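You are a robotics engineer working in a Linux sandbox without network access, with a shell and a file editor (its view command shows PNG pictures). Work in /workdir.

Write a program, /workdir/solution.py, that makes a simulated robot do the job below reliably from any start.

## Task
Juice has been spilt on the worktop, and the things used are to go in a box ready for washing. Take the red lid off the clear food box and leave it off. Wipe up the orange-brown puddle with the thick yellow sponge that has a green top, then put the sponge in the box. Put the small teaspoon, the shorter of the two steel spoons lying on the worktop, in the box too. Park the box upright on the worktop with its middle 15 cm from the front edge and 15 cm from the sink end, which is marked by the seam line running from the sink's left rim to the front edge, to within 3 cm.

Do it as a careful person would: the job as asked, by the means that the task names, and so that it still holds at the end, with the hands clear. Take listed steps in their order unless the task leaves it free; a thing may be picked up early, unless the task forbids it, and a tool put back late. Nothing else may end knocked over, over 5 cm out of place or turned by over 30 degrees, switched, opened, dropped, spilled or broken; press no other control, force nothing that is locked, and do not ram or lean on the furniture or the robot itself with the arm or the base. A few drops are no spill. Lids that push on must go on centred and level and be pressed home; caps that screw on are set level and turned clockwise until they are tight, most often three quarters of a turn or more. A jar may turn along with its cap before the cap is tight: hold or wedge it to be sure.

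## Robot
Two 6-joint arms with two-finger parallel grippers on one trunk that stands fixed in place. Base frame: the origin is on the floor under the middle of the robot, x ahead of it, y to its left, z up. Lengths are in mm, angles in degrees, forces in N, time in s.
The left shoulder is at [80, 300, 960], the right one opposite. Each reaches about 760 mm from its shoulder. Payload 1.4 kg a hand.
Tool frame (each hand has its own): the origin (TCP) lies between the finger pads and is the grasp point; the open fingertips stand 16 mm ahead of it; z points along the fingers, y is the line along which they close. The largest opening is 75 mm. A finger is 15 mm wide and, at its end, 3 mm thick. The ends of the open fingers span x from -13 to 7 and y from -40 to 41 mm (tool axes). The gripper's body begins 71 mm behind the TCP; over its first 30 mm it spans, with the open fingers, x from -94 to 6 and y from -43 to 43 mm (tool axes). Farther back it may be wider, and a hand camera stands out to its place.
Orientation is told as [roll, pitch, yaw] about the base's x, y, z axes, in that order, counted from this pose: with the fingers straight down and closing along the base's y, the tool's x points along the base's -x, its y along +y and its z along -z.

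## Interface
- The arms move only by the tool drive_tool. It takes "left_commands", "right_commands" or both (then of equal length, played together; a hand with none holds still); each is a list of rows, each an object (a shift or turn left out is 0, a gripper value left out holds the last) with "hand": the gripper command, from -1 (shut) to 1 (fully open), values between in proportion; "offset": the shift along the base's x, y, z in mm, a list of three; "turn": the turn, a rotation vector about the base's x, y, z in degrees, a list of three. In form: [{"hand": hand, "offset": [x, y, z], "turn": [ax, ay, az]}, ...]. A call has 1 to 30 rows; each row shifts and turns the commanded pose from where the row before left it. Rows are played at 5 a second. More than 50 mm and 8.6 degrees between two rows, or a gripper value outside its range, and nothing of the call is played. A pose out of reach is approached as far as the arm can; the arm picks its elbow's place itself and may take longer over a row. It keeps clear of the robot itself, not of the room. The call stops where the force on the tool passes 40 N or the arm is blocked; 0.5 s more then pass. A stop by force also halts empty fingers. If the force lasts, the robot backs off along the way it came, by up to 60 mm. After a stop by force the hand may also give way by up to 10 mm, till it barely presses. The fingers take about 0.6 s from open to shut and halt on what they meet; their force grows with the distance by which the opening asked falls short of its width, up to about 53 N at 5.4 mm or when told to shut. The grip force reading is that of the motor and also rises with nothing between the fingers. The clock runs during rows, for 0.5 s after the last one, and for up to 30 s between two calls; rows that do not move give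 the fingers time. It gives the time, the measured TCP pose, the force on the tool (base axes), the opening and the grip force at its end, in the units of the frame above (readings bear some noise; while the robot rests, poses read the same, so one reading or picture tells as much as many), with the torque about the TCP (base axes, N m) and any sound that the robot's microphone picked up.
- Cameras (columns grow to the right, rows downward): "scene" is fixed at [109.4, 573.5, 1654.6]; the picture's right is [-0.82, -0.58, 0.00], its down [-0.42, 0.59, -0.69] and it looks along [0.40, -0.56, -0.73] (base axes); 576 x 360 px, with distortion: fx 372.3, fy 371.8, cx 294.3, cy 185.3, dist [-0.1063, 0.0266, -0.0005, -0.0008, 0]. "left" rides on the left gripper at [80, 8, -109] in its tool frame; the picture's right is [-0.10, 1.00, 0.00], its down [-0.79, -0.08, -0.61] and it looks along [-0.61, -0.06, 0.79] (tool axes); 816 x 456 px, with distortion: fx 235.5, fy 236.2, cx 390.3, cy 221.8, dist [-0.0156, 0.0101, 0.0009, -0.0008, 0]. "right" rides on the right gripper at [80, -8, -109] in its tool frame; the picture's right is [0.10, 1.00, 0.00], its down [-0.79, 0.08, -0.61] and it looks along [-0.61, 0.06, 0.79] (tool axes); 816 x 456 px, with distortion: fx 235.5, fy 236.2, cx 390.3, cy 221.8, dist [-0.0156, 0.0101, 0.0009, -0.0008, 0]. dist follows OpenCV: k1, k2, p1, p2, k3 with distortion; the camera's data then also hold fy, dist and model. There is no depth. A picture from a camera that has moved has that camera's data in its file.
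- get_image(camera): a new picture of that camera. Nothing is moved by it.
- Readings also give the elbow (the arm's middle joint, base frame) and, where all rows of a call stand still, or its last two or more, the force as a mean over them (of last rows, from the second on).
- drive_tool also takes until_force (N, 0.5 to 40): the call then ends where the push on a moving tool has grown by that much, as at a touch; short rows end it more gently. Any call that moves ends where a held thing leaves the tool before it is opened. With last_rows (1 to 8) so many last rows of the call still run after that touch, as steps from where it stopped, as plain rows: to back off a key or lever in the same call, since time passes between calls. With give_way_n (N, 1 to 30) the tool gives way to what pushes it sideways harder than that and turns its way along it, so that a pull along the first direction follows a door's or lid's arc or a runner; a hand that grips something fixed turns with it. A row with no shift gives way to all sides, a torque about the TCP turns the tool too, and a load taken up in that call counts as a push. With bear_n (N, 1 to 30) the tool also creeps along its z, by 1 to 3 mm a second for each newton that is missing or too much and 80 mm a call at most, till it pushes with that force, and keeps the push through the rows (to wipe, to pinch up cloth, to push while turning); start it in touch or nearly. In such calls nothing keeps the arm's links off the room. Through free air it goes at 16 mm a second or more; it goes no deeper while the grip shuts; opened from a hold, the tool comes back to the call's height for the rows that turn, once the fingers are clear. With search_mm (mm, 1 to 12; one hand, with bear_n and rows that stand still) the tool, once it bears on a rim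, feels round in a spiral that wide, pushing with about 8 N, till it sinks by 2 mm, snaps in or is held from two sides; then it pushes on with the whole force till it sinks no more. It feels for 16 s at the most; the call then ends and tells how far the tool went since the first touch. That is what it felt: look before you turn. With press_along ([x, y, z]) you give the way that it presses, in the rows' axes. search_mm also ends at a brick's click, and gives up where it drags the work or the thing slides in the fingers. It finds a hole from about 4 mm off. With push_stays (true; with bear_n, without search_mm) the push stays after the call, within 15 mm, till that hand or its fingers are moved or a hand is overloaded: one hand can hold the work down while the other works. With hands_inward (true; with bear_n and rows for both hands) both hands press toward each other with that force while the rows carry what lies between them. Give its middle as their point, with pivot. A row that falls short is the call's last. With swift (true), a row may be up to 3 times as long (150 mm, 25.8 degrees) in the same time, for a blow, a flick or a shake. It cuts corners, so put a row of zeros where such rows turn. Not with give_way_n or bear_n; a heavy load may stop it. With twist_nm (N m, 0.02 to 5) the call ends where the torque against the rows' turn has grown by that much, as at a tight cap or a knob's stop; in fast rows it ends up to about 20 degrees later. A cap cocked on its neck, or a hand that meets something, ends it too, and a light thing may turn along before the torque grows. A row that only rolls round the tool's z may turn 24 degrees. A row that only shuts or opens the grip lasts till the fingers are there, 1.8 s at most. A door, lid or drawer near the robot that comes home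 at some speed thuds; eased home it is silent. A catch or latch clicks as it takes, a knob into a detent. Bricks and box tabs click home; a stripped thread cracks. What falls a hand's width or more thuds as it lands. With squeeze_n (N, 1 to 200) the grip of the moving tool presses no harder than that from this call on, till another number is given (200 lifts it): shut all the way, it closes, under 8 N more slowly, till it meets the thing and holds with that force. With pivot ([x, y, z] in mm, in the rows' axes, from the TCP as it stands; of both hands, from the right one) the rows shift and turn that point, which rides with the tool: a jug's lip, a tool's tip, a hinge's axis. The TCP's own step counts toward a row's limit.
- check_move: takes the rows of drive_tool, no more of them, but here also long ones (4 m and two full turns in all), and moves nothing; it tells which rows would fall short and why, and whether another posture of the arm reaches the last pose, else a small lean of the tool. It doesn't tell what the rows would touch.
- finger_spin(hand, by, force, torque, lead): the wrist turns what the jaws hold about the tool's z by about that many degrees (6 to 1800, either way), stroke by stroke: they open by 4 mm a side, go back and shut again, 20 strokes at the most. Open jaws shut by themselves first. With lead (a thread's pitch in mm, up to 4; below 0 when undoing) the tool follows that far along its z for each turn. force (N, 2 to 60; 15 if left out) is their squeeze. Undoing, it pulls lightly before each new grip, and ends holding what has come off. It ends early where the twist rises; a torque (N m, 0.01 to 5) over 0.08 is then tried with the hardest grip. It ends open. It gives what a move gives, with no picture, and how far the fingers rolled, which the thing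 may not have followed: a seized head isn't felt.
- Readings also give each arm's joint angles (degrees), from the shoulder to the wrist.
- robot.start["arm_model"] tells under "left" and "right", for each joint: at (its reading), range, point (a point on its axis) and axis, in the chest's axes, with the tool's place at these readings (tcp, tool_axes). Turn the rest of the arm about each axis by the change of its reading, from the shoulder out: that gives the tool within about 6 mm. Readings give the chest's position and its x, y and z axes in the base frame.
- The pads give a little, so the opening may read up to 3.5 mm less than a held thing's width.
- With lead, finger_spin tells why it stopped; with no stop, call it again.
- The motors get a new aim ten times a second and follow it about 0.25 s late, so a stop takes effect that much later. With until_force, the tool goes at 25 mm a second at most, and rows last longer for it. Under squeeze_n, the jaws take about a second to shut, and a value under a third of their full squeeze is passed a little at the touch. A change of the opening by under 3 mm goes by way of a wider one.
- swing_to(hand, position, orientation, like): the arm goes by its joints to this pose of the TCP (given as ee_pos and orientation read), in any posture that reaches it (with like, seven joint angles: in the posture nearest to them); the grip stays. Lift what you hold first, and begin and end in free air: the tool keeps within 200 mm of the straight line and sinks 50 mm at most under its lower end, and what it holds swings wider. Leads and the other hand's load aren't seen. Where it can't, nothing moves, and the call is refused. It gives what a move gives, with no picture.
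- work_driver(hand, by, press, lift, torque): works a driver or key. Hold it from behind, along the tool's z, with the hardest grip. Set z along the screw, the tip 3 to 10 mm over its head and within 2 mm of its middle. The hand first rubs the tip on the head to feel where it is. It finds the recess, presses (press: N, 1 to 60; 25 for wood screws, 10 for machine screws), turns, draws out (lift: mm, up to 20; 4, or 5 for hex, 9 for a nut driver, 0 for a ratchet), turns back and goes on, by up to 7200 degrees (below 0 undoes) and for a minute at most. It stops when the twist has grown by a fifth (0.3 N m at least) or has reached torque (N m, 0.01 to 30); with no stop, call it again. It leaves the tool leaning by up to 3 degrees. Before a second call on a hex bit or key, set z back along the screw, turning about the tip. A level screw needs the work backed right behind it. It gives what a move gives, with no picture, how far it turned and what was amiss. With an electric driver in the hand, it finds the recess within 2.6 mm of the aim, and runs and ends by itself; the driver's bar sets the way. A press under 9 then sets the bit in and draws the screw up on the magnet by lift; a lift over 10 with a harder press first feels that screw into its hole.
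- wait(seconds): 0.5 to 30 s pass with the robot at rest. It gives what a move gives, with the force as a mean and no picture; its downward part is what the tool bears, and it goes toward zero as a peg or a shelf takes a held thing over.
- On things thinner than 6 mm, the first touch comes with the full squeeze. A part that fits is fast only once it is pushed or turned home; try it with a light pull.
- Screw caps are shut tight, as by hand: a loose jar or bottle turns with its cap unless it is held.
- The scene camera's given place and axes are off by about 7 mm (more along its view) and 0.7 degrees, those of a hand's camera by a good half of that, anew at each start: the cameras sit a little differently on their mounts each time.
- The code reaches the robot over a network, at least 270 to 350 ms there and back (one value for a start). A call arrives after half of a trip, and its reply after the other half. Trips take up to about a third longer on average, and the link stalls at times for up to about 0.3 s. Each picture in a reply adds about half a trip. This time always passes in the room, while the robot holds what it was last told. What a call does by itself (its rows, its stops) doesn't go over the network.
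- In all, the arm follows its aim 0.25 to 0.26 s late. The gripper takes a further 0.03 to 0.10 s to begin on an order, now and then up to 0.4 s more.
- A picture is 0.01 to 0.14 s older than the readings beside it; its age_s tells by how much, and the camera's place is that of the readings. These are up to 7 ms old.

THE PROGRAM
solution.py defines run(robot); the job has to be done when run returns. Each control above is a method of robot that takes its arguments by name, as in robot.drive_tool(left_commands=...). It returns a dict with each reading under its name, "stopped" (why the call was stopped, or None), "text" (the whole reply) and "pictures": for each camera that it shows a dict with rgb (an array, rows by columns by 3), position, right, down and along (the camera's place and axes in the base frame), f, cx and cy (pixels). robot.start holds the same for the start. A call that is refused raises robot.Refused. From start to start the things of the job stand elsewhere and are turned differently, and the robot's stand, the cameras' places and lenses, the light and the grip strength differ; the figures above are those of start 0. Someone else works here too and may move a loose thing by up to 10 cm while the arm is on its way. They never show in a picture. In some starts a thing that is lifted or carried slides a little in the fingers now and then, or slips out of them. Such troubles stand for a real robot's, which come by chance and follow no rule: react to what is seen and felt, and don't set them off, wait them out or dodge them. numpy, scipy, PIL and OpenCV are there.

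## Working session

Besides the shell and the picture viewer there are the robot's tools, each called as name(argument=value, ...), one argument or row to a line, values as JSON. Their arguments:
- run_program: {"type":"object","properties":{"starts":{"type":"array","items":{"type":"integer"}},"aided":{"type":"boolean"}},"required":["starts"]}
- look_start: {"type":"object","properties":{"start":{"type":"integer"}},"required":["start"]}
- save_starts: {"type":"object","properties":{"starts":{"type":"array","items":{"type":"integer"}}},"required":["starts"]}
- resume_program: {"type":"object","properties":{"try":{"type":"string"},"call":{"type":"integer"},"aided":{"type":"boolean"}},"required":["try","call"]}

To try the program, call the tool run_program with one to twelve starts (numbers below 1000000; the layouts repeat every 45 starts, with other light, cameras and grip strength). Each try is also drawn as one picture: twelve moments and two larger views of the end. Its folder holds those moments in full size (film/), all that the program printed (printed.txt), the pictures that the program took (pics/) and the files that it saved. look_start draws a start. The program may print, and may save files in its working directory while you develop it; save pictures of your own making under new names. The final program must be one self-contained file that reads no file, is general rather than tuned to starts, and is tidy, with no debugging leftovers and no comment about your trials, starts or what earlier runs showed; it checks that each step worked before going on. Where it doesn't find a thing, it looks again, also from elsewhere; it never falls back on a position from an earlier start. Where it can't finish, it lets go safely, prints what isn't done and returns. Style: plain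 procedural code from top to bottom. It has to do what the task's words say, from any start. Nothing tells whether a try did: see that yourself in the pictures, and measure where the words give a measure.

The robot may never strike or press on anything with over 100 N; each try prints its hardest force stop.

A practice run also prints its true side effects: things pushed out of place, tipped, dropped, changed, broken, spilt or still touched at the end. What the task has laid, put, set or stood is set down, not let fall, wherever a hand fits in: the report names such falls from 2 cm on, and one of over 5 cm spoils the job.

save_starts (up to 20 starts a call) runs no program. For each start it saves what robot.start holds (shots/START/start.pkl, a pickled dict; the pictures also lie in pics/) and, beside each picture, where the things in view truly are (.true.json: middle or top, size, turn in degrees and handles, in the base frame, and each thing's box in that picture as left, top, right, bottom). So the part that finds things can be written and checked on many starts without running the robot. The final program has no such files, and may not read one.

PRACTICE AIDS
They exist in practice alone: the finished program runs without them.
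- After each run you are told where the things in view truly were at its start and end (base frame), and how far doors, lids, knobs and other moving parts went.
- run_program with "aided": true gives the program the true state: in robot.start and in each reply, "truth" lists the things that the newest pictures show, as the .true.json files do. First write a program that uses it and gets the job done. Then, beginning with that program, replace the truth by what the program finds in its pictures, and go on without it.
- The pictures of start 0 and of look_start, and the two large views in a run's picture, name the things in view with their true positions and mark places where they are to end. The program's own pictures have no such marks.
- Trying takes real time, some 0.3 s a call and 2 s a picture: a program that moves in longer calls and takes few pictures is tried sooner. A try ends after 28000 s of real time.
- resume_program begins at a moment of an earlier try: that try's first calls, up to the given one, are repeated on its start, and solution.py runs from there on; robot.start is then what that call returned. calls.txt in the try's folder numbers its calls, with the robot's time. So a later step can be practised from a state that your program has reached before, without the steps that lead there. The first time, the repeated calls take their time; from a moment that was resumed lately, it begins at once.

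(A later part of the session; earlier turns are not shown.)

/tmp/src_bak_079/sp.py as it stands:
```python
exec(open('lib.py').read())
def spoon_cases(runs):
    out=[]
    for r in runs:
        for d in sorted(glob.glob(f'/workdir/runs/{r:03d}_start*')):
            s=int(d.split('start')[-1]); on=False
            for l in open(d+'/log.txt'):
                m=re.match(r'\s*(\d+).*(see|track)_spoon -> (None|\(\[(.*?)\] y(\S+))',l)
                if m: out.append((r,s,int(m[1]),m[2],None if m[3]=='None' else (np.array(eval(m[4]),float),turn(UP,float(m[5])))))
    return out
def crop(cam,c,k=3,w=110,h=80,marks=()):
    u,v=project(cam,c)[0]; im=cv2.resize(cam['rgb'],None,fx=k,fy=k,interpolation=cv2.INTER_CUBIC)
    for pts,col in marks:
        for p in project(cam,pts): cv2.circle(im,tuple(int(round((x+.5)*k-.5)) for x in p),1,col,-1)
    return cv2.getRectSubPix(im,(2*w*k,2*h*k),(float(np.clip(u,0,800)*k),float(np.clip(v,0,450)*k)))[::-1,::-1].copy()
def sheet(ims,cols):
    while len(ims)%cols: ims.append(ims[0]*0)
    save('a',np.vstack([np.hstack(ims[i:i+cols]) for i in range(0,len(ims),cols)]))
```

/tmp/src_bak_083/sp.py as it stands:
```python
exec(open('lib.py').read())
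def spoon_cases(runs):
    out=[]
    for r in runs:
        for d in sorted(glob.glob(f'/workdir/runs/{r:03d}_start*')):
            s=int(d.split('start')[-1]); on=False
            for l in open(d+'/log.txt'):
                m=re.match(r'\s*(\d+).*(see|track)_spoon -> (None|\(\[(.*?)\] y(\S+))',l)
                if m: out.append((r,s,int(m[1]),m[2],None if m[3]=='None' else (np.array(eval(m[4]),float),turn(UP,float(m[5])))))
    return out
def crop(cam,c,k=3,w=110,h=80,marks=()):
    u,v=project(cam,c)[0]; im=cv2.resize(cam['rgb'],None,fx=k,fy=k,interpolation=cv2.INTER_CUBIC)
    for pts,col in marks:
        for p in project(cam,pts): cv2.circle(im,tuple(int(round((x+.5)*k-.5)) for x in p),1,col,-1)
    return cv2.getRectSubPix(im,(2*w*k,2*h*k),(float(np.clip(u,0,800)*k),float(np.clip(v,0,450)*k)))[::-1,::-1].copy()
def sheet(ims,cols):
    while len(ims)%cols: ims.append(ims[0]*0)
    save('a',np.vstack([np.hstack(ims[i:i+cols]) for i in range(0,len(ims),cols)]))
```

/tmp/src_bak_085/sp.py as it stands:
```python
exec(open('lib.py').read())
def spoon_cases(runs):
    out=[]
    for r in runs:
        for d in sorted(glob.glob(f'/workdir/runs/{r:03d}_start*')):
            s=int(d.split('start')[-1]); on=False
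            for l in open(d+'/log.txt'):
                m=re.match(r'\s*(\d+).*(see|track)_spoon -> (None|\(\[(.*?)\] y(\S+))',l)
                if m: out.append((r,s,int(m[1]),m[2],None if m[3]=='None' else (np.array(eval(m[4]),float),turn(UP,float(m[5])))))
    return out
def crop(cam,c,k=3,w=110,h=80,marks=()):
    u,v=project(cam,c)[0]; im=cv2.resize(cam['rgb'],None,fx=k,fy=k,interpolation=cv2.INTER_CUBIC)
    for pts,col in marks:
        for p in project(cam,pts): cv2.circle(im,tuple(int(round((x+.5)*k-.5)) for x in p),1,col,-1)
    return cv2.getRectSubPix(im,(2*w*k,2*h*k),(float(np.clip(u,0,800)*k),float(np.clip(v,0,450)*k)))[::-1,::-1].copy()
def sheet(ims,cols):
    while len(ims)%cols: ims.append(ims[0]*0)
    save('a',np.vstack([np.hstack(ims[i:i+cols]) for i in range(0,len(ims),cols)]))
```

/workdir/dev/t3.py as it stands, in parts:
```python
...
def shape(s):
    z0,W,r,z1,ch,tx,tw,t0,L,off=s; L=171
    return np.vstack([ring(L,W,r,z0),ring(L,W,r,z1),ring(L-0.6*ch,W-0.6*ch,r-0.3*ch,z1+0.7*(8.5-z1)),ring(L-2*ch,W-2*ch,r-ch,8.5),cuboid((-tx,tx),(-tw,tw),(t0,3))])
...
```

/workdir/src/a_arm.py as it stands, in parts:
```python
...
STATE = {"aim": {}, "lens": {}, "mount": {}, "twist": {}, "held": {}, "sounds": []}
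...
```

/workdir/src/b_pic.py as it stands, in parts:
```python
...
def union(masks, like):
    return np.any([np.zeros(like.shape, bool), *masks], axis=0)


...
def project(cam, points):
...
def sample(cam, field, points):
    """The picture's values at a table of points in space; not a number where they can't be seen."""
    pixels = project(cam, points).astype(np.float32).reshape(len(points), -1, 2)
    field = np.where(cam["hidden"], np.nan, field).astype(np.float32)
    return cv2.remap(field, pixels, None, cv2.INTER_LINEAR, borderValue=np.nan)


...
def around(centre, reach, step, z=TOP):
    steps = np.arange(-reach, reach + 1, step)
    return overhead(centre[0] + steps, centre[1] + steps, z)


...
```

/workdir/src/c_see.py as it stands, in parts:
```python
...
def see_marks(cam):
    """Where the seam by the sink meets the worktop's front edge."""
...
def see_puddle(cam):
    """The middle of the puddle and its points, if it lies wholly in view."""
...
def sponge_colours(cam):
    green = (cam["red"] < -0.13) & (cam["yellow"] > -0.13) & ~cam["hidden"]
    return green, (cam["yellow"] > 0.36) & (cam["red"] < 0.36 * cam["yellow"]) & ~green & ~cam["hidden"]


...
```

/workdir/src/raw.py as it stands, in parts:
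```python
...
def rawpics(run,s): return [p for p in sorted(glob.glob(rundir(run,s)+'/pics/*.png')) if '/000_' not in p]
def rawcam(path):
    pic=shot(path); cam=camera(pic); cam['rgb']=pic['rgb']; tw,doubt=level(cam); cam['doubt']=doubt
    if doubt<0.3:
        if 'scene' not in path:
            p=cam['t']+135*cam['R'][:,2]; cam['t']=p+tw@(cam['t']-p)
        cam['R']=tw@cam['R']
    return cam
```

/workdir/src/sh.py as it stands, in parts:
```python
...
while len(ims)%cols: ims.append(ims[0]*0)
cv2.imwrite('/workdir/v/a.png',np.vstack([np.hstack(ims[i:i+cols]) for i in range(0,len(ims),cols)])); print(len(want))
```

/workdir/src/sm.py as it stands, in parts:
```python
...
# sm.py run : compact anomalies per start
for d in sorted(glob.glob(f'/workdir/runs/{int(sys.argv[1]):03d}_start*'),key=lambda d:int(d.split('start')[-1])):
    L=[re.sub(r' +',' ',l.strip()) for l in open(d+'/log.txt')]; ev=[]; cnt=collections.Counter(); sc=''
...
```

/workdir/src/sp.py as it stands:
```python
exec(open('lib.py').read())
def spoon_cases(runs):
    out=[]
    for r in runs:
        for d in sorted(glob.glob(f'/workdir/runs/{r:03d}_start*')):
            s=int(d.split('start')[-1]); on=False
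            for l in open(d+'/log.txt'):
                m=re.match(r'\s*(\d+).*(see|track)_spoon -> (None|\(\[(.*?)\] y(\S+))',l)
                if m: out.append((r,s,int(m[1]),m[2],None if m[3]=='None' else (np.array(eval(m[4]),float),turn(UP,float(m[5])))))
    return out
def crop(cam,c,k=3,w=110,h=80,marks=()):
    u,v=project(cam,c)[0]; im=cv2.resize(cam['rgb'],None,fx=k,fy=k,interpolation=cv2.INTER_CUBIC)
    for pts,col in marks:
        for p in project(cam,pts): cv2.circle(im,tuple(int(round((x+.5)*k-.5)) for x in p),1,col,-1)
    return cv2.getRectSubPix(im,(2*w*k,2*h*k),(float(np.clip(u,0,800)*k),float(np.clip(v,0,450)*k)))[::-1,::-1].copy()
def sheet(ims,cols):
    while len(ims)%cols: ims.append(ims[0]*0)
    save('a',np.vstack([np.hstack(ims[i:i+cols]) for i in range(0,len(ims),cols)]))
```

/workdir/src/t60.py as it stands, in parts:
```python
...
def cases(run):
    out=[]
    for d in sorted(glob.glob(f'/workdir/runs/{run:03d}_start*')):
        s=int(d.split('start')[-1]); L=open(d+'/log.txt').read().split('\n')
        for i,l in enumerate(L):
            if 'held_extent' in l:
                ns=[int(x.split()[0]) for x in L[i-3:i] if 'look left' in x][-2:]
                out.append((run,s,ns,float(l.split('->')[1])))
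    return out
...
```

run_program(
  starts=[3000,3001,3002,3003,3004,3005,3006,3007,3008,3009,3010,3011],
  aided=false,
)

```text
start 3000: the program ran to its end; ended at 423 s after 260 calls; force stops 1, the hardest at 40 N; side effects: none; picture: runs/085_start3000/film.png
truly, at the start (base frame, mm): food box middle [520.0, 100.0, 930.0], turned 0.0 degrees; sponge middle [625.0, -165.0, 916.0]; teaspoon middle [517.0, 284.0, 907.0], turned 13.0 degrees; worktop top [660.0, 570.0, 900.0], turned -90.0 degrees; scouring pad middle [430.0, 450.0, 905.0]; lid middle [520.0, 100.0, 959.0], turned 0.0 degrees; top kitchen drawer middle [522.0, 135.0, 777.0], slid to 0.0 (shut 0.0, open 475.0); plain spoon middle [656.0, 492.0, 905.0], turned -2.0 degrees
truly, at the end (base frame, mm): food box middle [440.0, -69.0, 930.0], turned 10.0 degrees; sponge middle [439.0, -69.0, 920.0]; teaspoon middle [439.0, -68.0, 942.0], turned 10.0 degrees; worktop top [660.0, 570.0, 900.0], turned -90.0 degrees; scouring pad middle [433.0, 451.0, 905.0]; lid middle [434.0, 609.0, 913.0], turned -9.0 degrees; plain spoon middle [656.0, 492.0, 905.0], turned -2.0 degrees; mug middle [410.0, 734.0, 954.0], turned -90.0 degrees; side plate middle [660.0, 650.0, 910.0], turned -60.0 degrees; bowl middle [741.0, -515.0, 882.0], turned -90.0 degrees; small whisk middle [763.0, -378.0, 845.0], turned 84.0 degrees; patterned fork middle [739.0, -361.0, 833.0], turned 47.0 degrees; bowl middle [741.0, -515.0, 854.0], turned -90.0 degrees; slim teaspoon middle [731.0, -324.0, 826.0], turned 1.0 degrees; slim teaspoon middle [732.0, -333.0, 826.0], turned 12.0 degrees
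truly, parts that move: top kitchen drawer slides from 0 (shut) to 475 (open) mm: 0 at the start, 0 to 0 on the way, 0 at the end; spray bottle trigger turns from 0 (shut) to 20 (open) degrees: -0 at the start, -0 to -0 on the way, -0 at the end; second kitchen drawer slides from 0 (shut) to 475 (open) mm: 0 at the start, 0 to 0 on the way, 0 at the end

start 3001: the program ran to its end; ended at 446 s after 264 calls; force stops 0; side effects: none; picture: runs/085_start3001/film.png
truly, at the start (base frame, mm): food box middle [570.0, 50.0, 930.0], turned 0.0 degrees; sponge middle [656.0, -117.0, 916.0]; teaspoon middle [676.0, 253.0, 907.0], turned -75.0 degrees; worktop top [710.0, 520.0, 900.0], turned -90.0 degrees; scouring pad middle [480.0, 400.0, 905.0]; top kitchen drawer middle [572.0, 85.0, 777.0], slid to 0.0 (shut 0.0, open 475.0); lid middle [570.0, 50.0, 959.0], turned 0.0 degrees; second kitchen drawer middle [572.0, 85.0, 634.0], slid to 0.0 (shut 0.0, open 475.0)
truly, at the end (base frame, mm): food box middle [487.0, -120.0, 930.0], turned 11.0 degrees; sponge middle [490.0, -119.0, 920.0]; teaspoon middle [487.0, -125.0, 941.0], turned 6.0 degrees; worktop top [710.0, 520.0, 900.0], turned -90.0 degrees; scouring pad middle [480.0, 400.0, 905.0]; lid middle [441.0, 546.0, 913.0], turned -1.0 degrees; plain spoon middle [706.0, 442.0, 905.0], turned -2.0 degrees; side plate middle [710.0, 600.0, 910.0], turned -60.0 degrees
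truly, parts that move: top kitchen drawer slides from 0 (shut) to 475 (open) mm: 0 at the start, 0 to 0 on the way, 0 at the end; second kitchen drawer slides from 0 (shut) to 475 (open) mm: 0 at the start, 0 to 0 on the way, 0 at the end

start 3002: the program ran to its end; ended at 405 s after 263 calls; force stops 0; side effects: none; picture: runs/085_start3002/film.png
truly, at the start (base frame, mm): food box middle [520.0, 0.0, 930.0], turned 0.0 degrees; sponge middle [614.0, -211.0, 916.0]; teaspoon middle [419.0, 145.0, 907.0], turned -9.0 degrees; worktop top [660.0, 470.0, 900.0], turned -90.0 degrees; scouring pad middle [430.0, 350.0, 905.0]; mug middle [410.0, 634.0, 954.0], turned -90.0 degrees; lid middle [520.0, 0.0, 959.0], turned 0.0 degrees; plain spoon middle [656.0, 392.0, 905.0], turned -2.0 degrees; top kitchen drawer middle [522.0, 35.0, 777.0], slid to 0.0 (shut 0.0, open 475.0)
truly, at the end (base frame, mm): food box middle [434.0, -169.0, 930.0], turned 10.0 degrees; sponge middle [437.0, -168.0, 920.0]; teaspoon middle [434.0, -173.0, 941.0], turned 9.0 degrees; worktop top [660.0, 470.0, 900.0], turned -90.0 degrees; lid middle [397.0, 494.0, 913.0], turned 0.0 degrees; scouring pad middle [430.0, 350.0, 905.0]; mug middle [410.0, 634.0, 954.0], turned -90.0 degrees; side plate middle [660.0, 550.0, 910.0], turned -60.0 degrees; plain spoon middle [656.0, 392.0, 905.0], turned -2.0 degrees; slim teaspoon middle [731.0, -424.0, 826.0], turned 1.0 degrees; patterned fork middle [739.0, -461.0, 833.0], turned 47.0 degrees; slim teaspoon middle [732.0, -433.0, 826.0], turned 12.0 degrees
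truly, parts that move: top kitchen drawer slides from 0 (shut) to 475 (open) mm: 0 at the start, 0 to 0 on the way, 0 at the end; second kitchen drawer slides from 0 (shut) to 475 (open) mm: 0 at the start, 0 to 0 on the way, 0 at the end

start 3003: the program ran to its end; ended at 419 s after 246 calls; force stops 0; side effects: none; picture: runs/085_start3003/film.png
truly, at the start (base frame, mm): food box middle [570.0, 50.0, 930.0], turned 0.0 degrees; sponge middle [616.0, -179.0, 916.0]; teaspoon middle [678.0, 209.0, 907.0], turned -73.0 degrees; worktop top [710.0, 520.0, 900.0], turned -90.0 degrees; scouring pad middle [480.0, 400.0, 905.0]; top kitchen drawer middle [572.0, 85.0, 777.0], slid to 0.0 (shut 0.0, open 475.0); lid middle [570.0, 50.0, 959.0], turned 0.0 degrees; second kitchen drawer middle [572.0, 85.0, 634.0], slid to 0.0 (shut 0.0, open 475.0)
truly, at the end (base frame, mm): food box middle [485.0, -118.0, 930.0], turned 10.0 degrees; sponge middle [493.0, -117.0, 920.0]; teaspoon middle [483.0, -122.0, 941.0], turned 13.0 degrees; scouring pad middle [480.0, 400.0, 905.0]; plain spoon middle [706.0, 442.0, 905.0], turned -2.0 degrees
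truly, parts that move: top kitchen drawer slides from 0 (shut) to 475 (open) mm: 0 at the start, 0 to 0 on the way, 0 at the end; second kitchen drawer slides from 0 (shut) to 475 (open) mm: 0 at the start, 0 to 0 on the way, 0 at the end; third kitchen drawer slides from 0 (shut) to 475 (open) mm: 0 at the start, 0 to 0 on the way, 0 at the end

start 3004: the program ran to its end; ended at 460 s after 285 calls; force stops 0; side effects: none; picture: runs/085_start3004/film.png
truly, at the start (base frame, mm): food box middle [520.0, 50.0, 930.0], turned 0.0 degrees; sponge middle [653.0, -193.0, 916.0]; teaspoon middle [641.0, 272.0, 907.0], turned -41.0 degrees; worktop top [660.0, 520.0, 900.0], turned -90.0 degrees; scouring pad middle [430.0, 400.0, 905.0]; lid middle [520.0, 50.0, 959.0], turned 0.0 degrees; top kitchen drawer middle [522.0, 85.0, 777.0], slid to 0.0 (shut 0.0, open 475.0); mug middle [410.0, 684.0, 954.0], turned -90.0 degrees; plain spoon middle [656.0, 442.0, 905.0], turned -2.0 degrees
truly, at the end (base frame, mm): food box middle [438.0, -118.0, 930.0], turned 9.0 degrees; sponge middle [434.0, -118.0, 920.0]; teaspoon middle [437.0, -117.0, 942.0], turned 11.0 degrees; worktop top [660.0, 520.0, 900.0], turned -90.0 degrees; scouring pad middle [425.0, 393.0, 905.0]; lid middle [434.0, 556.0, 913.0], turned -3.0 degrees; mug middle [410.0, 684.0, 954.0], turned -90.0 degrees; plain spoon middle [656.0, 442.0, 905.0], turned -2.0 degrees; side plate middle [660.0, 600.0, 910.0], turned -60.0 degrees; patterned fork middle [739.0, -411.0, 833.0], turned 47.0 degrees; small whisk middle [763.0, -428.0, 845.0], turned 84.0 degrees; slim teaspoon middle [731.0, -374.0, 826.0], turned 1.0 degrees; bowl middle [741.0, -565.0, 882.0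], turned -90.0 degrees; slim teaspoon middle [732.0, -383.0, 826.0], turned 12.0 degrees
truly, parts that move: top kitchen drawer slides from 0 (shut) to 475 (open) mm: 0 at the start, 0 to 0 on the way, 0 at the end; second kitchen drawer slides from 0 (shut) to 475 (open) mm: 0 at the start, 0 to 0 on the way, 0 at the end

start 3005: the program ran to its end; ended at 423 s after 256 calls; force stops 0; side effects: none; picture: runs/085_start3005/film.png
truly, at the start (base frame, mm): food box middle [520.0, 100.0, 930.0], turned 0.0 degrees; sponge middle [670.0, -145.0, 916.0]; teaspoon middle [511.0, 210.0, 907.0], turned -165.0 degrees; worktop top [660.0, 570.0, 900.0], turned -90.0 degrees; scouring pad middle [430.0, 450.0, 905.0]; lid middle [520.0, 100.0, 959.0], turned 0.0 degrees; top kitchen drawer middle [522.0, 135.0, 777.0], slid to 0.0 (shut 0.0, open 475.0); plain spoon middle [656.0, 492.0, 905.0], turned -2.0 degrees
truly, at the end (base frame, mm): food box middle [436.0, -73.0, 930.0], turned 10.0 degrees; sponge middle [439.0, -73.0, 920.0]; teaspoon middle [433.0, -73.0, 942.0], turned -166.0 degrees; worktop top [660.0, 570.0, 900.0], turned -90.0 degrees; scouring pad middle [430.0, 450.0, 905.0]; lid middle [395.0, 593.0, 913.0], turned -4.0 degrees; plain spoon middle [656.0, 492.0, 905.0], turned -2.0 degrees; mug middle [410.0, 734.0, 954.0], turned -90.0 degrees; side plate middle [660.0, 650.0, 910.0], turned -60.0 degrees; bowl middle [741.0, -515.0, 882.0], turned -90.0 degrees; top kitchen drawer middle [522.0, 135.0, 777.0], slid to 0.0 (shut 0.0, open 475.0); small whisk middle [763.0, -378.0, 845.0], turned 84.0 degrees; patterned fork middle [739.0, -361.0, 833.0], turned 47.0 degrees; bowl middle [741.0, -515.0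, 854.0], turned -90.0 degrees; slim teaspoon middle [731.0, -324.0, 826.0], turned 1.0 degrees; slim teaspoon middle [732.0, -333.0, 826.0], turned 12.0 degrees
truly, parts that move: top kitchen drawer slides from 0 (shut) to 475 (open) mm: 0 at the start, 0 to 0 on the way, 0 at the end; second kitchen drawer slides from 0 (shut) to 475 (open) mm: 0 at the start, 0 to 0 on the way, 0 at the end; right pan cupboard door turns from 0 (shut) to 108 (open) degrees: 0 at the start, 0 to 0 on the way, 0 at the end; third kitchen drawer slides from 0 (shut) to 475 (open) mm: 0 at the start, 0 to 0 on the way, 0 at the end

start 3006: the program ran to its end; ended at 412 s after 244 calls; force stops 0; side effects: none; picture: runs/085_start3006/film.png
truly, at the start (base frame, mm): food box middle [520.0, 100.0, 930.0], turned 0.0 degrees; sponge middle [663.0, -156.0, 916.0]; teaspoon middle [554.0, 250.0, 907.0], turned 89.0 degrees; scouring pad middle [430.0, 450.0, 905.0]; lid middle [520.0, 100.0, 959.0], turned 0.0 degrees; top kitchen drawer middle [522.0, 135.0, 777.0], slid to 0.0 (shut 0.0, open 475.0); plain spoon middle [656.0, 492.0, 905.0], turned -2.0 degrees
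truly, at the end (base frame, mm): food box middle [441.0, -75.0, 930.0], turned 10.0 degrees; sponge middle [439.0, -76.0, 920.0]; teaspoon middle [439.0, -73.0, 942.0], turned -174.0 degrees; scouring pad middle [430.0, 450.0, 905.0]; lid middle [395.0, 595.0, 913.0], turned -1.0 degrees; plain spoon middle [656.0, 492.0, 905.0], turned -2.0 degrees; bowl middle [741.0, -515.0, 882.0], turned -90.0 degrees; small whisk middle [763.0, -378.0, 845.0], turned 84.0 degrees; patterned fork middle [739.0, -361.0, 833.0], turned 47.0 degrees; bowl middle [741.0, -515.0, 854.0], turned -90.0 degrees; slim teaspoon middle [731.0, -324.0, 826.0], turned 1.0 degrees; slim teaspoon middle [732.0, -333.0, 826.0], turned 12.0 degrees
truly, parts that move: top kitchen drawer slides from 0 (shut) to 475 (open) mm: 0 at the start, 0 to 0 on the way, 0 at the end; second kitchen drawer slides from 0 (shut) to 475 (open) mm: 0 at the start, 0 to 0 on the way, 0 at the end

start 3007: the program ran to its end; ended at 454 s after 270 calls; force stops 0; side effects: none; picture: runs/085_start3007/film.png
truly, at the start (base frame, mm): food box middle [620.0, 0.0, 930.0], turned 0.0 degrees; sponge middle [645.0, -163.0, 916.0]; teaspoon middle [757.0, 166.0, 907.0], turned 24.0 degrees; worktop top [760.0, 470.0, 900.0], turned -90.0 degrees; scouring pad middle [530.0, 350.0, 905.0]; mug middle [510.0, 634.0, 954.0], turned -90.0 degrees; top kitchen drawer middle [622.0, 35.0, 777.0], slid to 0.0 (shut 0.0, open 475.0); lid middle [620.0, 0.0, 959.0], turned 0.0 degrees
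truly, at the end (base frame, mm): food box middle [533.0, -174.0, 930.0], turned 10.0 degrees; sponge middle [526.0, -175.0, 920.0]; teaspoon middle [535.0, -175.0, 942.0], turned 13.0 degrees; worktop top [760.0, 470.0, 900.0], turned -90.0 degrees; lid middle [465.0, 490.0, 913.0], turned 1.0 degrees; scouring pad middle [530.0, 350.0, 905.0]; mug middle [510.0, 634.0, 954.0], turned -90.0 degrees; side plate middle [760.0, 550.0, 910.0], turned -60.0 degrees; plain spoon middle [756.0, 392.0, 905.0], turned -2.0 degrees
truly, parts that move: top kitchen drawer slides from 0 (shut) to 475 (open) mm: 0 at the start, 0 to 0 on the way, 0 at the end; second kitchen drawer slides from 0 (shut) to 475 (open) mm: 0 at the start, 0 to 0 on the way, 0 at the end; third kitchen drawer slides from 0 (shut) to 475 (open) mm: 0 at the start, 0 to 0 on the way, 0 at the end

start 3008: the program ran to its end; ended at 445 s after 262 calls; force stops 0; side effects: none; picture: runs/085_start3008/film.png
truly, at the start (base frame, mm): food box middle [520.0, 50.0, 930.0], turned 0.0 degrees; sponge middle [667.0, -207.0, 917.0]; teaspoon middle [630.0, 172.0, 907.0], turned -15.0 degrees; worktop top [660.0, 520.0, 900.0], turned -90.0 degrees; scouring pad middle [430.0, 400.0, 905.0]; lid middle [520.0, 50.0, 959.0], turned 0.0 degrees; top kitchen drawer middle [522.0, 85.0, 777.0], slid to 0.0 (shut 0.0, open 475.0); mug middle [410.0, 684.0, 954.0], turned -90.0 degrees; plain spoon middle [656.0, 442.0, 905.0], turned -2.0 degrees
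truly, at the end (base frame, mm): food box middle [442.0, -116.0, 930.0], turned 10.0 degrees; sponge middle [441.0, -116.0, 920.0]; teaspoon middle [444.0, -121.0, 942.0], turned 9.0 degrees; patterned fork middle [739.0, -411.0, 833.0], turned 47.0 degrees; small whisk middle [763.0, -428.0, 845.0], turned 84.0 degrees; slim teaspoon middle [731.0, -374.0, 826.0], turned 1.0 degrees; slim teaspoon middle [732.0, -383.0, 826.0], turned 12.0 degrees; bowl middle [741.0, -565.0, 882.0], turned -90.0 degrees
truly, parts that move: top kitchen drawer slides from 0 (shut) to 475 (open) mm: 0 at the start, 0 to 0 on the way, 0 at the end; second kitchen drawer slides from 0 (shut) to 475 (open) mm: 0 at the start, 0 to 0 on the way, 0 at the end; spray bottle trigger turns from 0 (shut) to 20 (open) degrees: -0 at the start, -0 to -0 on the way, -0 at the end

start 3009: the program ran to its end; ended at 432 s after 252 calls; force stops 0; side effects: none; picture: runs/085_start3009/film.png
truly, at the start (base frame, mm): food box middle [570.0, 100.0, 930.0], turned 0.0 degrees; sponge middle [616.0, -86.0, 916.0]; teaspoon middle [495.0, 242.0, 907.0], turned -130.0 degrees; worktop top [710.0, 570.0, 900.0], turned -90.0 degrees; scouring pad middle [480.0, 450.0, 905.0]; top kitchen drawer middle [572.0, 135.0, 777.0], slid to 0.0 (shut 0.0, open 475.0); lid middle [570.0, 100.0, 959.0], turned 0.0 degrees; second kitchen drawer middle [572.0, 135.0, 634.0], slid to 0.0 (shut 0.0, open 475.0)
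truly, at the end (base frame, mm): food box middle [492.0, -67.0, 930.0], turned 10.0 degrees; sponge middle [491.0, -68.0, 920.0]; teaspoon middle [491.0, -68.0, 942.0], turned -162.0 degrees; worktop top [710.0, 570.0, 900.0], turned -90.0 degrees; scouring pad middle [480.0, 450.0, 905.0]; lid middle [446.0, 606.0, 913.0], turned -3.0 degrees; mug middle [460.0, 734.0, 954.0], turned -90.0 degrees; plain spoon middle [706.0, 492.0, 905.0], turned -2.0 degrees; side plate middle [710.0, 650.0, 910.0], turned -60.0 degrees; top kitchen drawer middle [572.0, 135.0, 777.0], slid to 0.0 (shut 0.0, open 475.0)
truly, parts that move: top kitchen drawer slides from 0 (shut) to 475 (open) mm: 0 at the start, 0 to 0 on the way, 0 at the end; second kitchen drawer slides from 0 (shut) to 475 (open) mm: 0 at the start, 0 to 0 on the way, 0 at the end; right pan cupboard door turns from 0 (shut) to 108 (open) degrees: 0 at the start, 0 to 0 on the way, 0 at the end; third kitchen drawer slides from 0 (shut) to 475 (open) mm: 0 at the start, 0 to 0 on the way, 0 at the end

start 3010: the program ran to its end; ended at 408 s after 242 calls; force stops 0; side effects: none; picture: runs/085_start3010/film.png
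truly, at the start (base frame, mm): food box middle [570.0, 50.0, 930.0], turned 0.0 degrees; sponge middle [629.0, -165.0, 916.0]; teaspoon middle [547.0, 246.0, 907.0], turned 105.0 degrees; worktop top [710.0, 520.0, 900.0], turned -90.0 degrees; scouring pad middle [480.0, 400.0, 905.0]; top kitchen drawer middle [572.0, 85.0, 777.0], slid to 0.0 (shut 0.0, open 475.0); lid middle [570.0, 50.0, 959.0], turned 0.0 degrees; second kitchen drawer middle [572.0, 85.0, 634.0], slid to 0.0 (shut 0.0, open 475.0)
truly, at the end (base frame, mm): food box middle [483.0, -117.0, 930.0], turned 10.0 degrees; sponge middle [486.0, -117.0, 920.0]; teaspoon middle [482.0, -115.0, 941.0], turned -173.0 degrees; worktop top [710.0, 520.0, 900.0], turned -90.0 degrees; scouring pad middle [480.0, 400.0, 905.0]; lid middle [433.0, 544.0, 913.0], turned -4.0 degrees; mug middle [460.0, 684.0, 954.0], turned -90.0 degrees; plain spoon middle [706.0, 442.0, 905.0], turned -2.0 degrees; side plate middle [710.0, 600.0, 910.0], turned -60.0 degrees
truly, parts that move: top kitchen drawer slides from 0 (shut) to 475 (open) mm: 0 at the start, 0 to 0 on the way, 0 at the end; second kitchen drawer slides from 0 (shut) to 475 (open) mm: 0 at the start, 0 to 0 on the way, 0 at the end; right pan cupboard door turns from 0 (shut) to 108 (open) degrees: 0 at the start, 0 to 0 on the way, 0 at the end

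start 3011: the program ran to its end; ended at 551 s after 343 calls; force stops 0; side effects: none; picture: runs/085_start3011/film.png
truly, at the start (base frame, mm): food box middle [570.0, 50.0, 930.0], turned 0.0 degrees; sponge middle [703.0, -26.0, 916.0]; teaspoon middle [499.0, 164.0, 907.0], turned 175.0 degrees; worktop top [710.0, 520.0, 900.0], turned -90.0 degrees; scouring pad middle [480.0, 400.0, 905.0]; top kitchen drawer middle [572.0, 85.0, 777.0], slid to 0.0 (shut 0.0, open 475.0); lid middle [570.0, 50.0, 959.0], turned 0.0 degrees; second kitchen drawer middle [572.0, 85.0, 634.0], slid to 0.0 (shut 0.0, open 475.0)
truly, at the end (base frame, mm): food box middle [490.0, -122.0, 930.0], turned 10.0 degrees; sponge middle [485.0, -123.0, 920.0]; teaspoon middle [488.0, -126.0, 941.0], turned -166.0 degrees; worktop top [710.0, 520.0, 900.0], turned -90.0 degrees; scouring pad middle [480.0, 400.0, 905.0]; lid middle [445.0, 546.0, 913.0], turned -3.0 degrees; mug middle [460.0, 684.0, 954.0], turned -90.0 degrees; plain spoon middle [706.0, 442.0, 905.0], turned -2.0 degrees; side plate middle [710.0, 600.0, 910.0], turned -60.0 degrees
truly, parts that move: top kitchen drawer slides from 0 (shut) to 475 (open) mm: 0 at the start, 0 to 0 on the way, 0 at the end; second kitchen drawer slides from 0 (shut) to 475 (open) mm: 0 at the start, 0 to 0 on the way, 0 at the end; spray bottle trigger turns from 0 (shut) to 20 (open) degrees: -0 at the start, -0 to -0 on the way, -0 at the end; third kitchen drawer slides from 0 (shut) to 475 (open) mm: 0 at the start, 0 to 0 on the way, 0 at the end
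```

```bash
cd /workdir/runs; for d in 085_*; do echo "$d: $(cat $d/printed.txt | head -c 200)"; done; ls 085_start3000 085_start3000/film; python3 -c "
from PIL import Image; print(Image.open('085_start3000/film.png').size)"
```

```text
085_start3000: 
085_start3001: 
085_start3002: 
085_start3003: 
085_start3004: 
085_start3005: 
085_start3006: 
085_start3007: 
085_start3008: 
085_start3009: 
085_start3010: 
085_start3011: 
085_start3000:
calls.txt
film
film.png
pics
printed.txt
solution.py

085_start3000/film:
00_0s.png
01_23s.png
02_45s.png
03_62s.png
04_85s.png
05_111s.png
06_143s.png
07_186s.png
08_237s.png
09_278s.png
10_349s.png
11_423s.png
(1280, 1000)
```

View /workdir/runs/085_start3011/film.png

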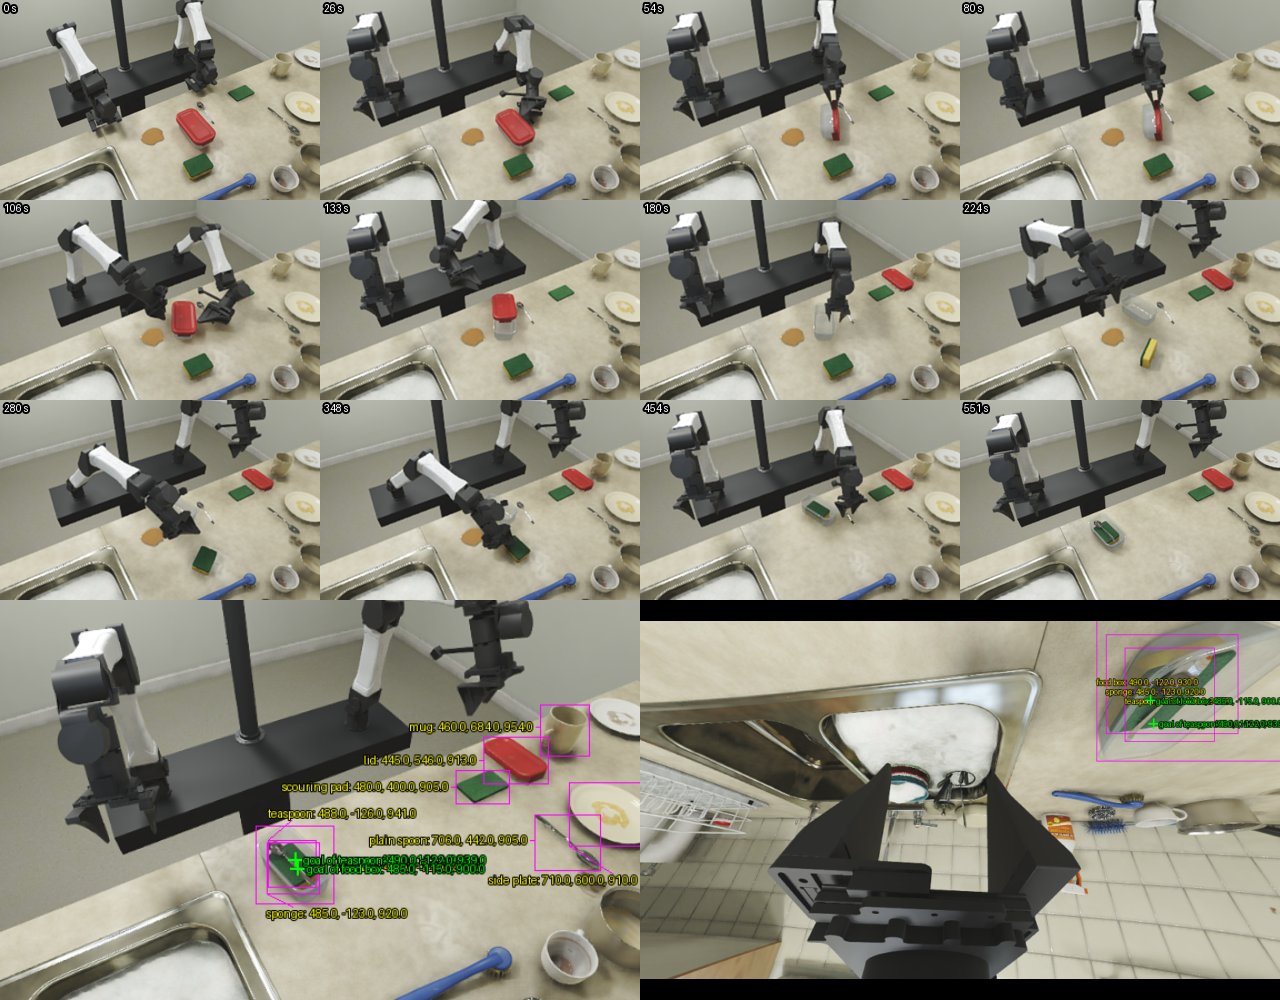

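```bash
cd /workdir/src; cat > t64.py <<'E'
import sys,glob,cv2,numpy as np
run=int(sys.argv[1]); rows=[]
for d in sorted(glob.glob(f'/workdir/runs/{run:03d}_start*')):
    f=sorted(glob.glob(d+'/film/*.png')); ims=[cv2.imread(f[i]) for i in (0,10,11)]
    h,w=ims[0].shape[:2]
    ims=[cv2.resize(im[int(.3*h):int(.98*h),int(.25*w):int(.95*w)],(280,170),interpolation=cv2.INTER_AREA) for im in ims]
    r=np.hstack(ims); cv2.putText(r,d.split('start')[-1],(3,15),0,0.55,(0,0,255),2); rows.append(r)
while len(rows)%2: rows.append(rows[0]*0)
cv2.imwrite('/workdir/v/a.png',np.vstack([np.hstack(rows[i:i+2]) for i in range(0,len(rows),2)]))
E
python3 t64.py 85
```

```text
(no output)
```

View /workdir/v/a.png

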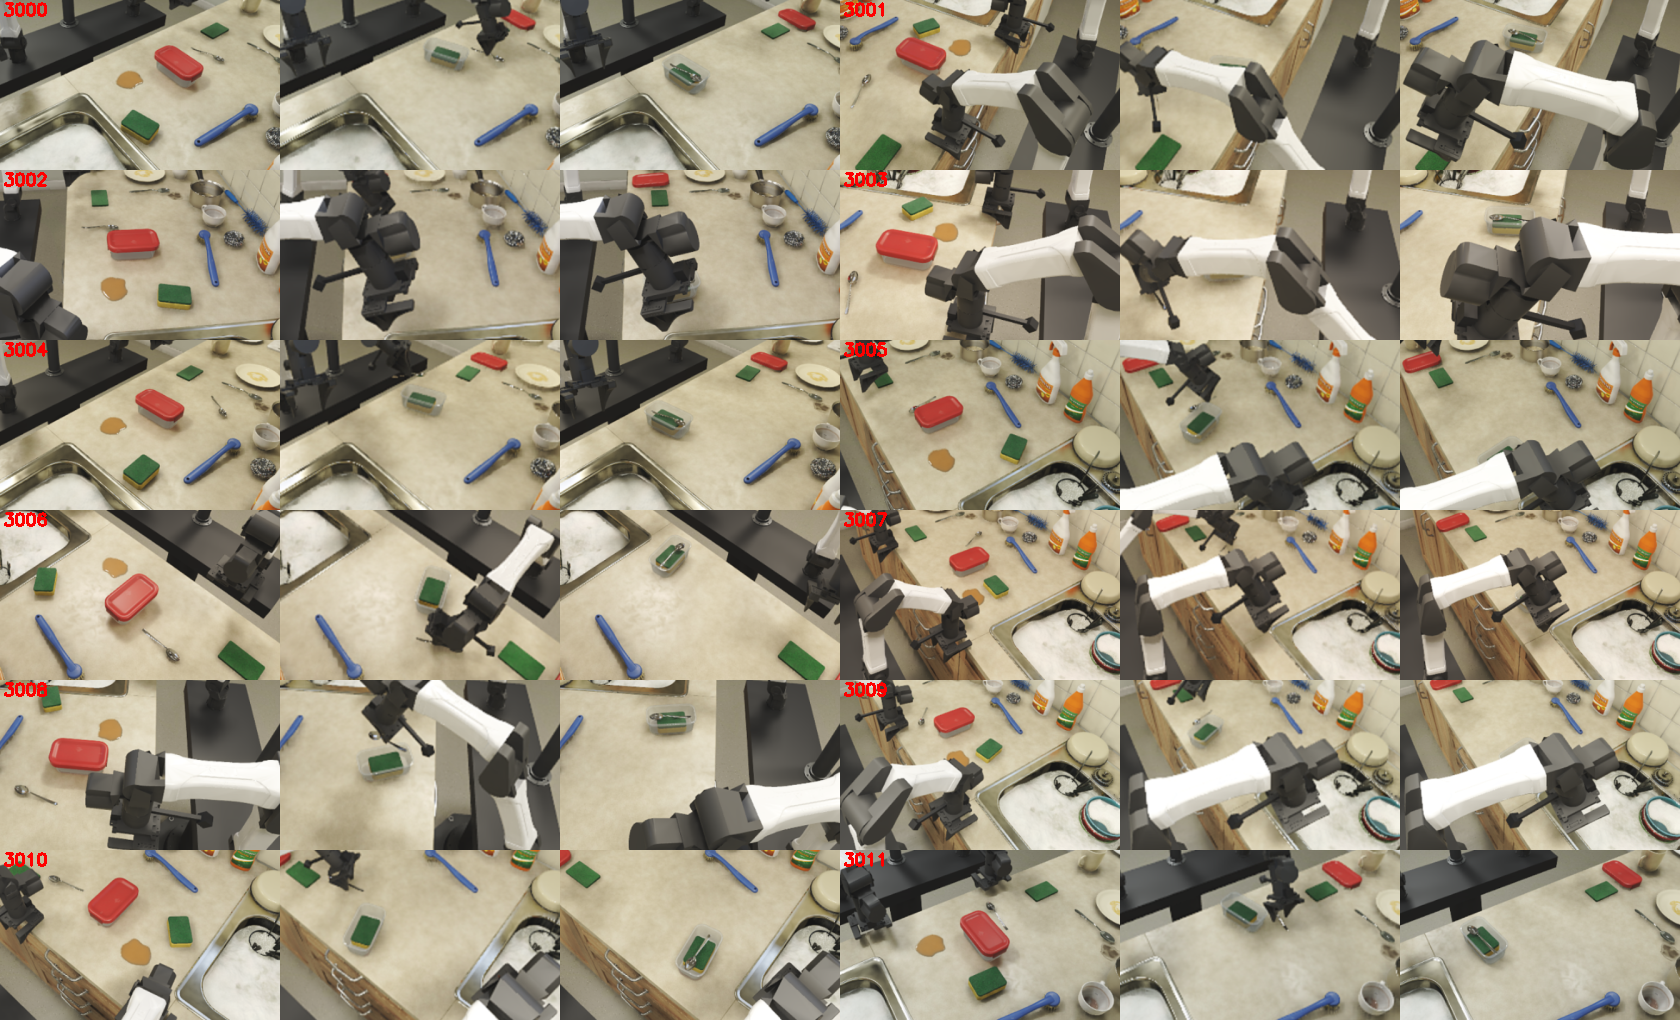

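```bash
cd /workdir/src; cat raw.py; cat t47.py; grep -n "^def wipe_puddle" -A28 d_job.py
```

```text
exec(open('sp.py').read())
def rawpics(run,s): return [p for p in sorted(glob.glob(rundir(run,s)+'/pics/*.png')) if '/000_' not in p]
def rawcam(path):
    pic=shot(path); cam=camera(pic); cam['rgb']=pic['rgb']; tw,doubt=level(cam); cam['doubt']=doubt
    if doubt<0.3:
        if 'scene' not in path:
            p=cam['t']+135*cam['R'][:,2]; cam['t']=p+tw@(cam['t']-p)
        cam['R']=tw@cam['R']
    return cam
exec(open('sp.py').read())
ims=[]
for r in map(int,sys.argv[1:]):
  for d in sorted(glob.glob(f'/workdir/runs/{r:03d}_start*')):
    s=int(d.split('start')[-1]); L=open(d+'/log.txt').read().split('\n')
    k=[i for i,l in enumerate(L) if '> load_sponge' in l]
    if not k: continue
    p=next(l for l in L if 'see_puddle -> [' in l); c=np.array(eval(re.search(r'\[(\[.*?\])',p)[1]),float)
    col=[]
    for n in (int(p.split()[0]),int(L[k[0]].split()[0])):
        cam=getcam(r,s,n); g=around(c,105,1.0)
        px=project(cam,g).astype(np.float32).reshape(len(g),-1,2)
        col.append(cv2.remap(cam['rgb'],px,None,cv2.INTER_LINEAR)[::-1,::-1])
    im=np.vstack(col).copy(); cv2.putText(im,'%d w%d'%(s,sum('> wipe(' in l for l in L)),(3,14),0,.5,(0,0,255),1); ims.append(im)
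sheet(ims,6)
417:def wipe_puddle(puddle):
418-    """Wipe until no juice is seen from two places; gives the hold by which the sponge is still held."""
419-    middle, unwiped = puddle[0], [puddle[1]]
420-    spot, out = middle + [160, -30, 0], heading(bearing("right", middle))
421-    for attempt in range(9):
422-        if not has_sponge():
423-            hold = take_sponge(spot)
424-        cams = [peer("right", middle + farther * out, 230, width=None) for farther in (45, 0)]
425-        juice = [points for cam in cams for points in see_juice(cam, middle, 90, 8)] or unwiped
426-        if not (has_sponge() and sits_level(cams[-1])):
427-            put_back("right", 75)
428-        elif juice:
429-            wipe(np.vstack(juice))
430-            unwiped = []
431-        else:
432-            return hold
433-        spot = pose("right")[0]
434-    raise RuntimeError("some juice is left")
435-
436-
437-def open_in_box(box, hold):
438-    """Lower the sponge and open the fingers by stages, easing them off the box's walls before each rise."""
439-    for rise in range(0, 43, 7):
440-        trace("right", [holding(box, hold, (0, 0, rise))], 8)
441-        if grip("right", grip("right", min(43 + 1.5 * rise, 66)) - 4) > 59:
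442-            break
443-    STATE["held"].pop("right")
444-    back_off("right", 40 * UP)
445-
```

```bash
cd /workdir/src; cat > t65.py <<'E'
exec(open('raw.py').read())
from multiprocessing import Pool
def one(d):
    r,s=int(d.split('/')[-1][:3]),int(d.split('start')[-1]); P=rawpics(r,s); STATE['corner']=None
    for p in P[:14]:
        if 'right' not in p: continue
        cam=rawcam(p)
        if STATE['corner'] is None: STATE['corner']=see_marks(cam)
        if STATE['corner'] is not None and (pud:=see_puddle(cam)): break
    g=around(pud[0],95,1.0)
    def patch(cam): return cv2.remap(cam['rgb'],project(cam,g).astype(np.float32).reshape(len(g),-1,2),None,cv2.INTER_LINEAR)[::-1,::-1]
    last=max(i for i,p in enumerate(P) if 'left' in p); best=None
    R=[p for p in P[:last] if 'right' in p][-14:]
    for p in R:
        c=rawcam(p); gg=around(pud[0],60,3); v=sample(c,c['grey'],gg); green=np.nan_to_num(sample(c,union(list(sponge_colours(c)),c['hidden']),gg)).mean()
        sc=np.isnan(v).mean()*3+3*green+np.linalg.norm(c['t']-pud[0])/2000
        if best is None or sc<best[0]: best=sc,c,p
    im=np.vstack([patch(cam),patch(best[1])]).copy(); cv2.putText(im,'%d #%s'%(s,best[2].split('/')[-1][:3]),(3,14),0,.5,(0,0,255),1); return im
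with Pool(6) as pool: ims=pool.map(one,sorted(glob.glob(f'/workdir/runs/{int(sys.argv[1]):03d}_start*')))
sheet(ims,6)
E
time python3 t65.py 85
```

```text
real	0m14.098s
user	0m26.152s
sys	0m0.553s
```

View /workdir/v/a.png

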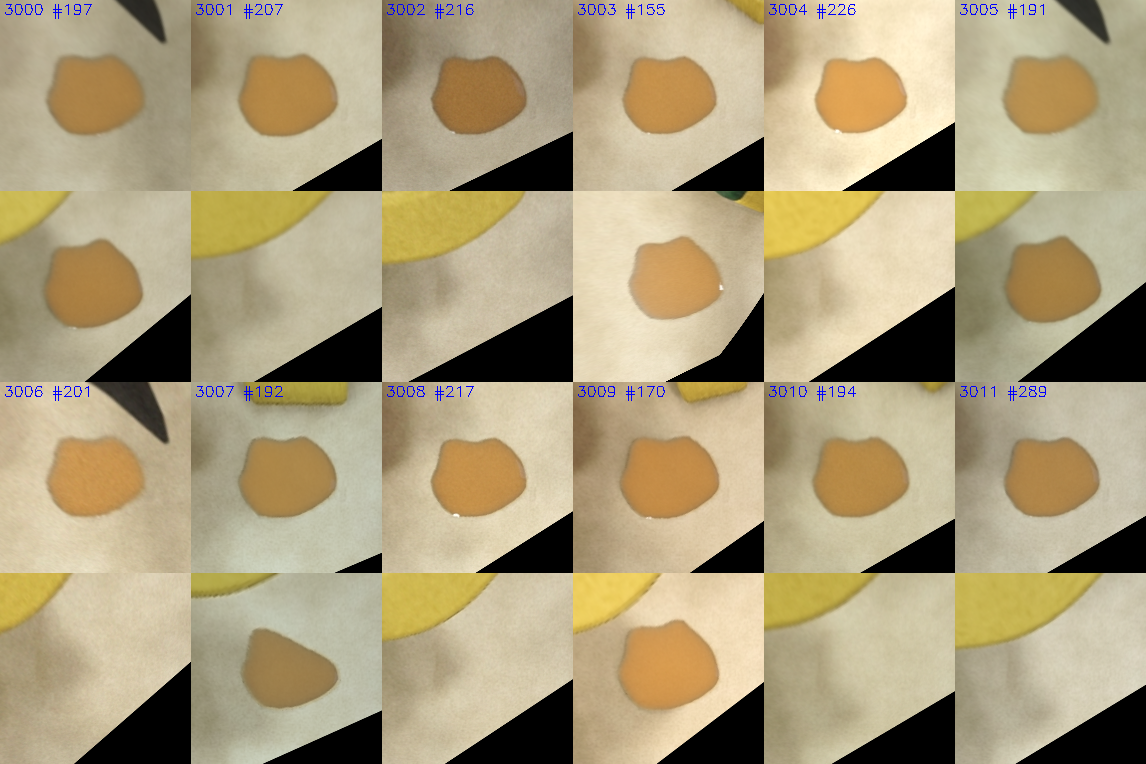

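```bash
cd /workdir/src; python3 - <<'E'
s=open('t65.py').read()
s=s.replace("sc=np.isnan(v).mean()*3+3*green+np.linalg.norm(c['t']-pud[0])/2000","sc=100*(np.isnan(v).mean()+green>0.12 or np.linalg.norm(c['t']-pud[0])>330)-R.index(p)")
open('t65.py','w').write(s)
E
python3 t65.py 85
```

```text
(no output)
```

View /workdir/v/a.png

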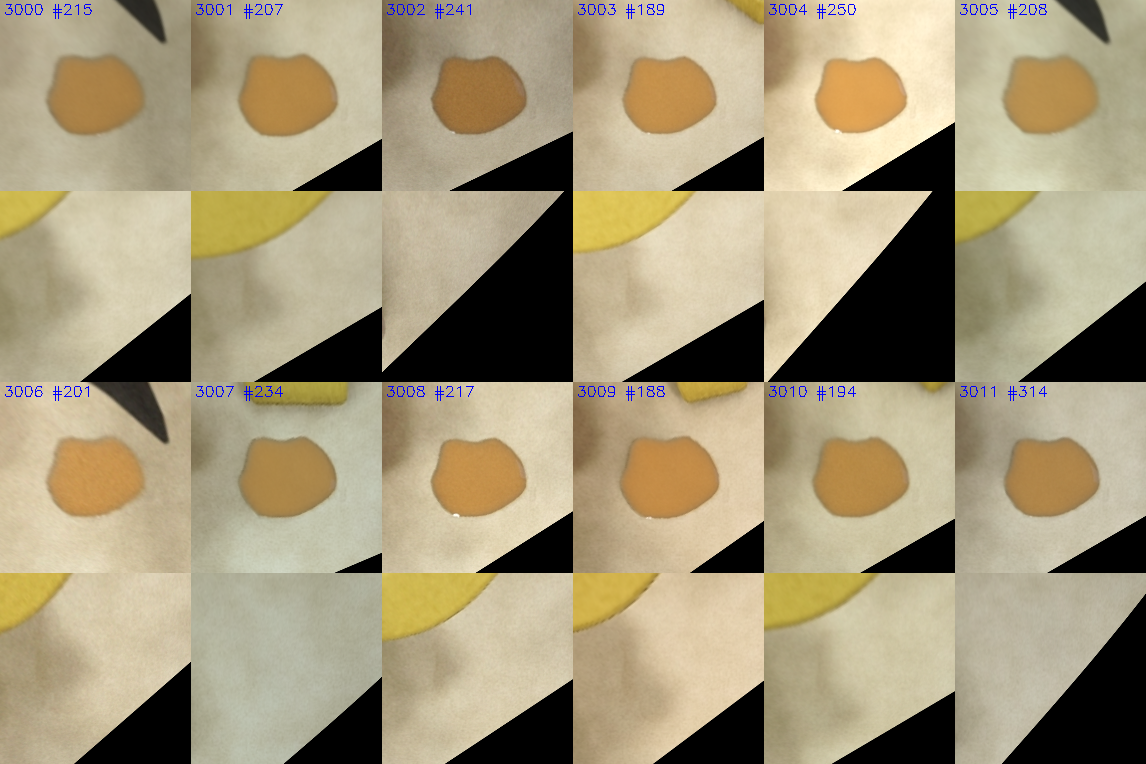

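```bash
cp /workdir/solution.py /tmp/solution_085.py
```

```text
(no output)
```

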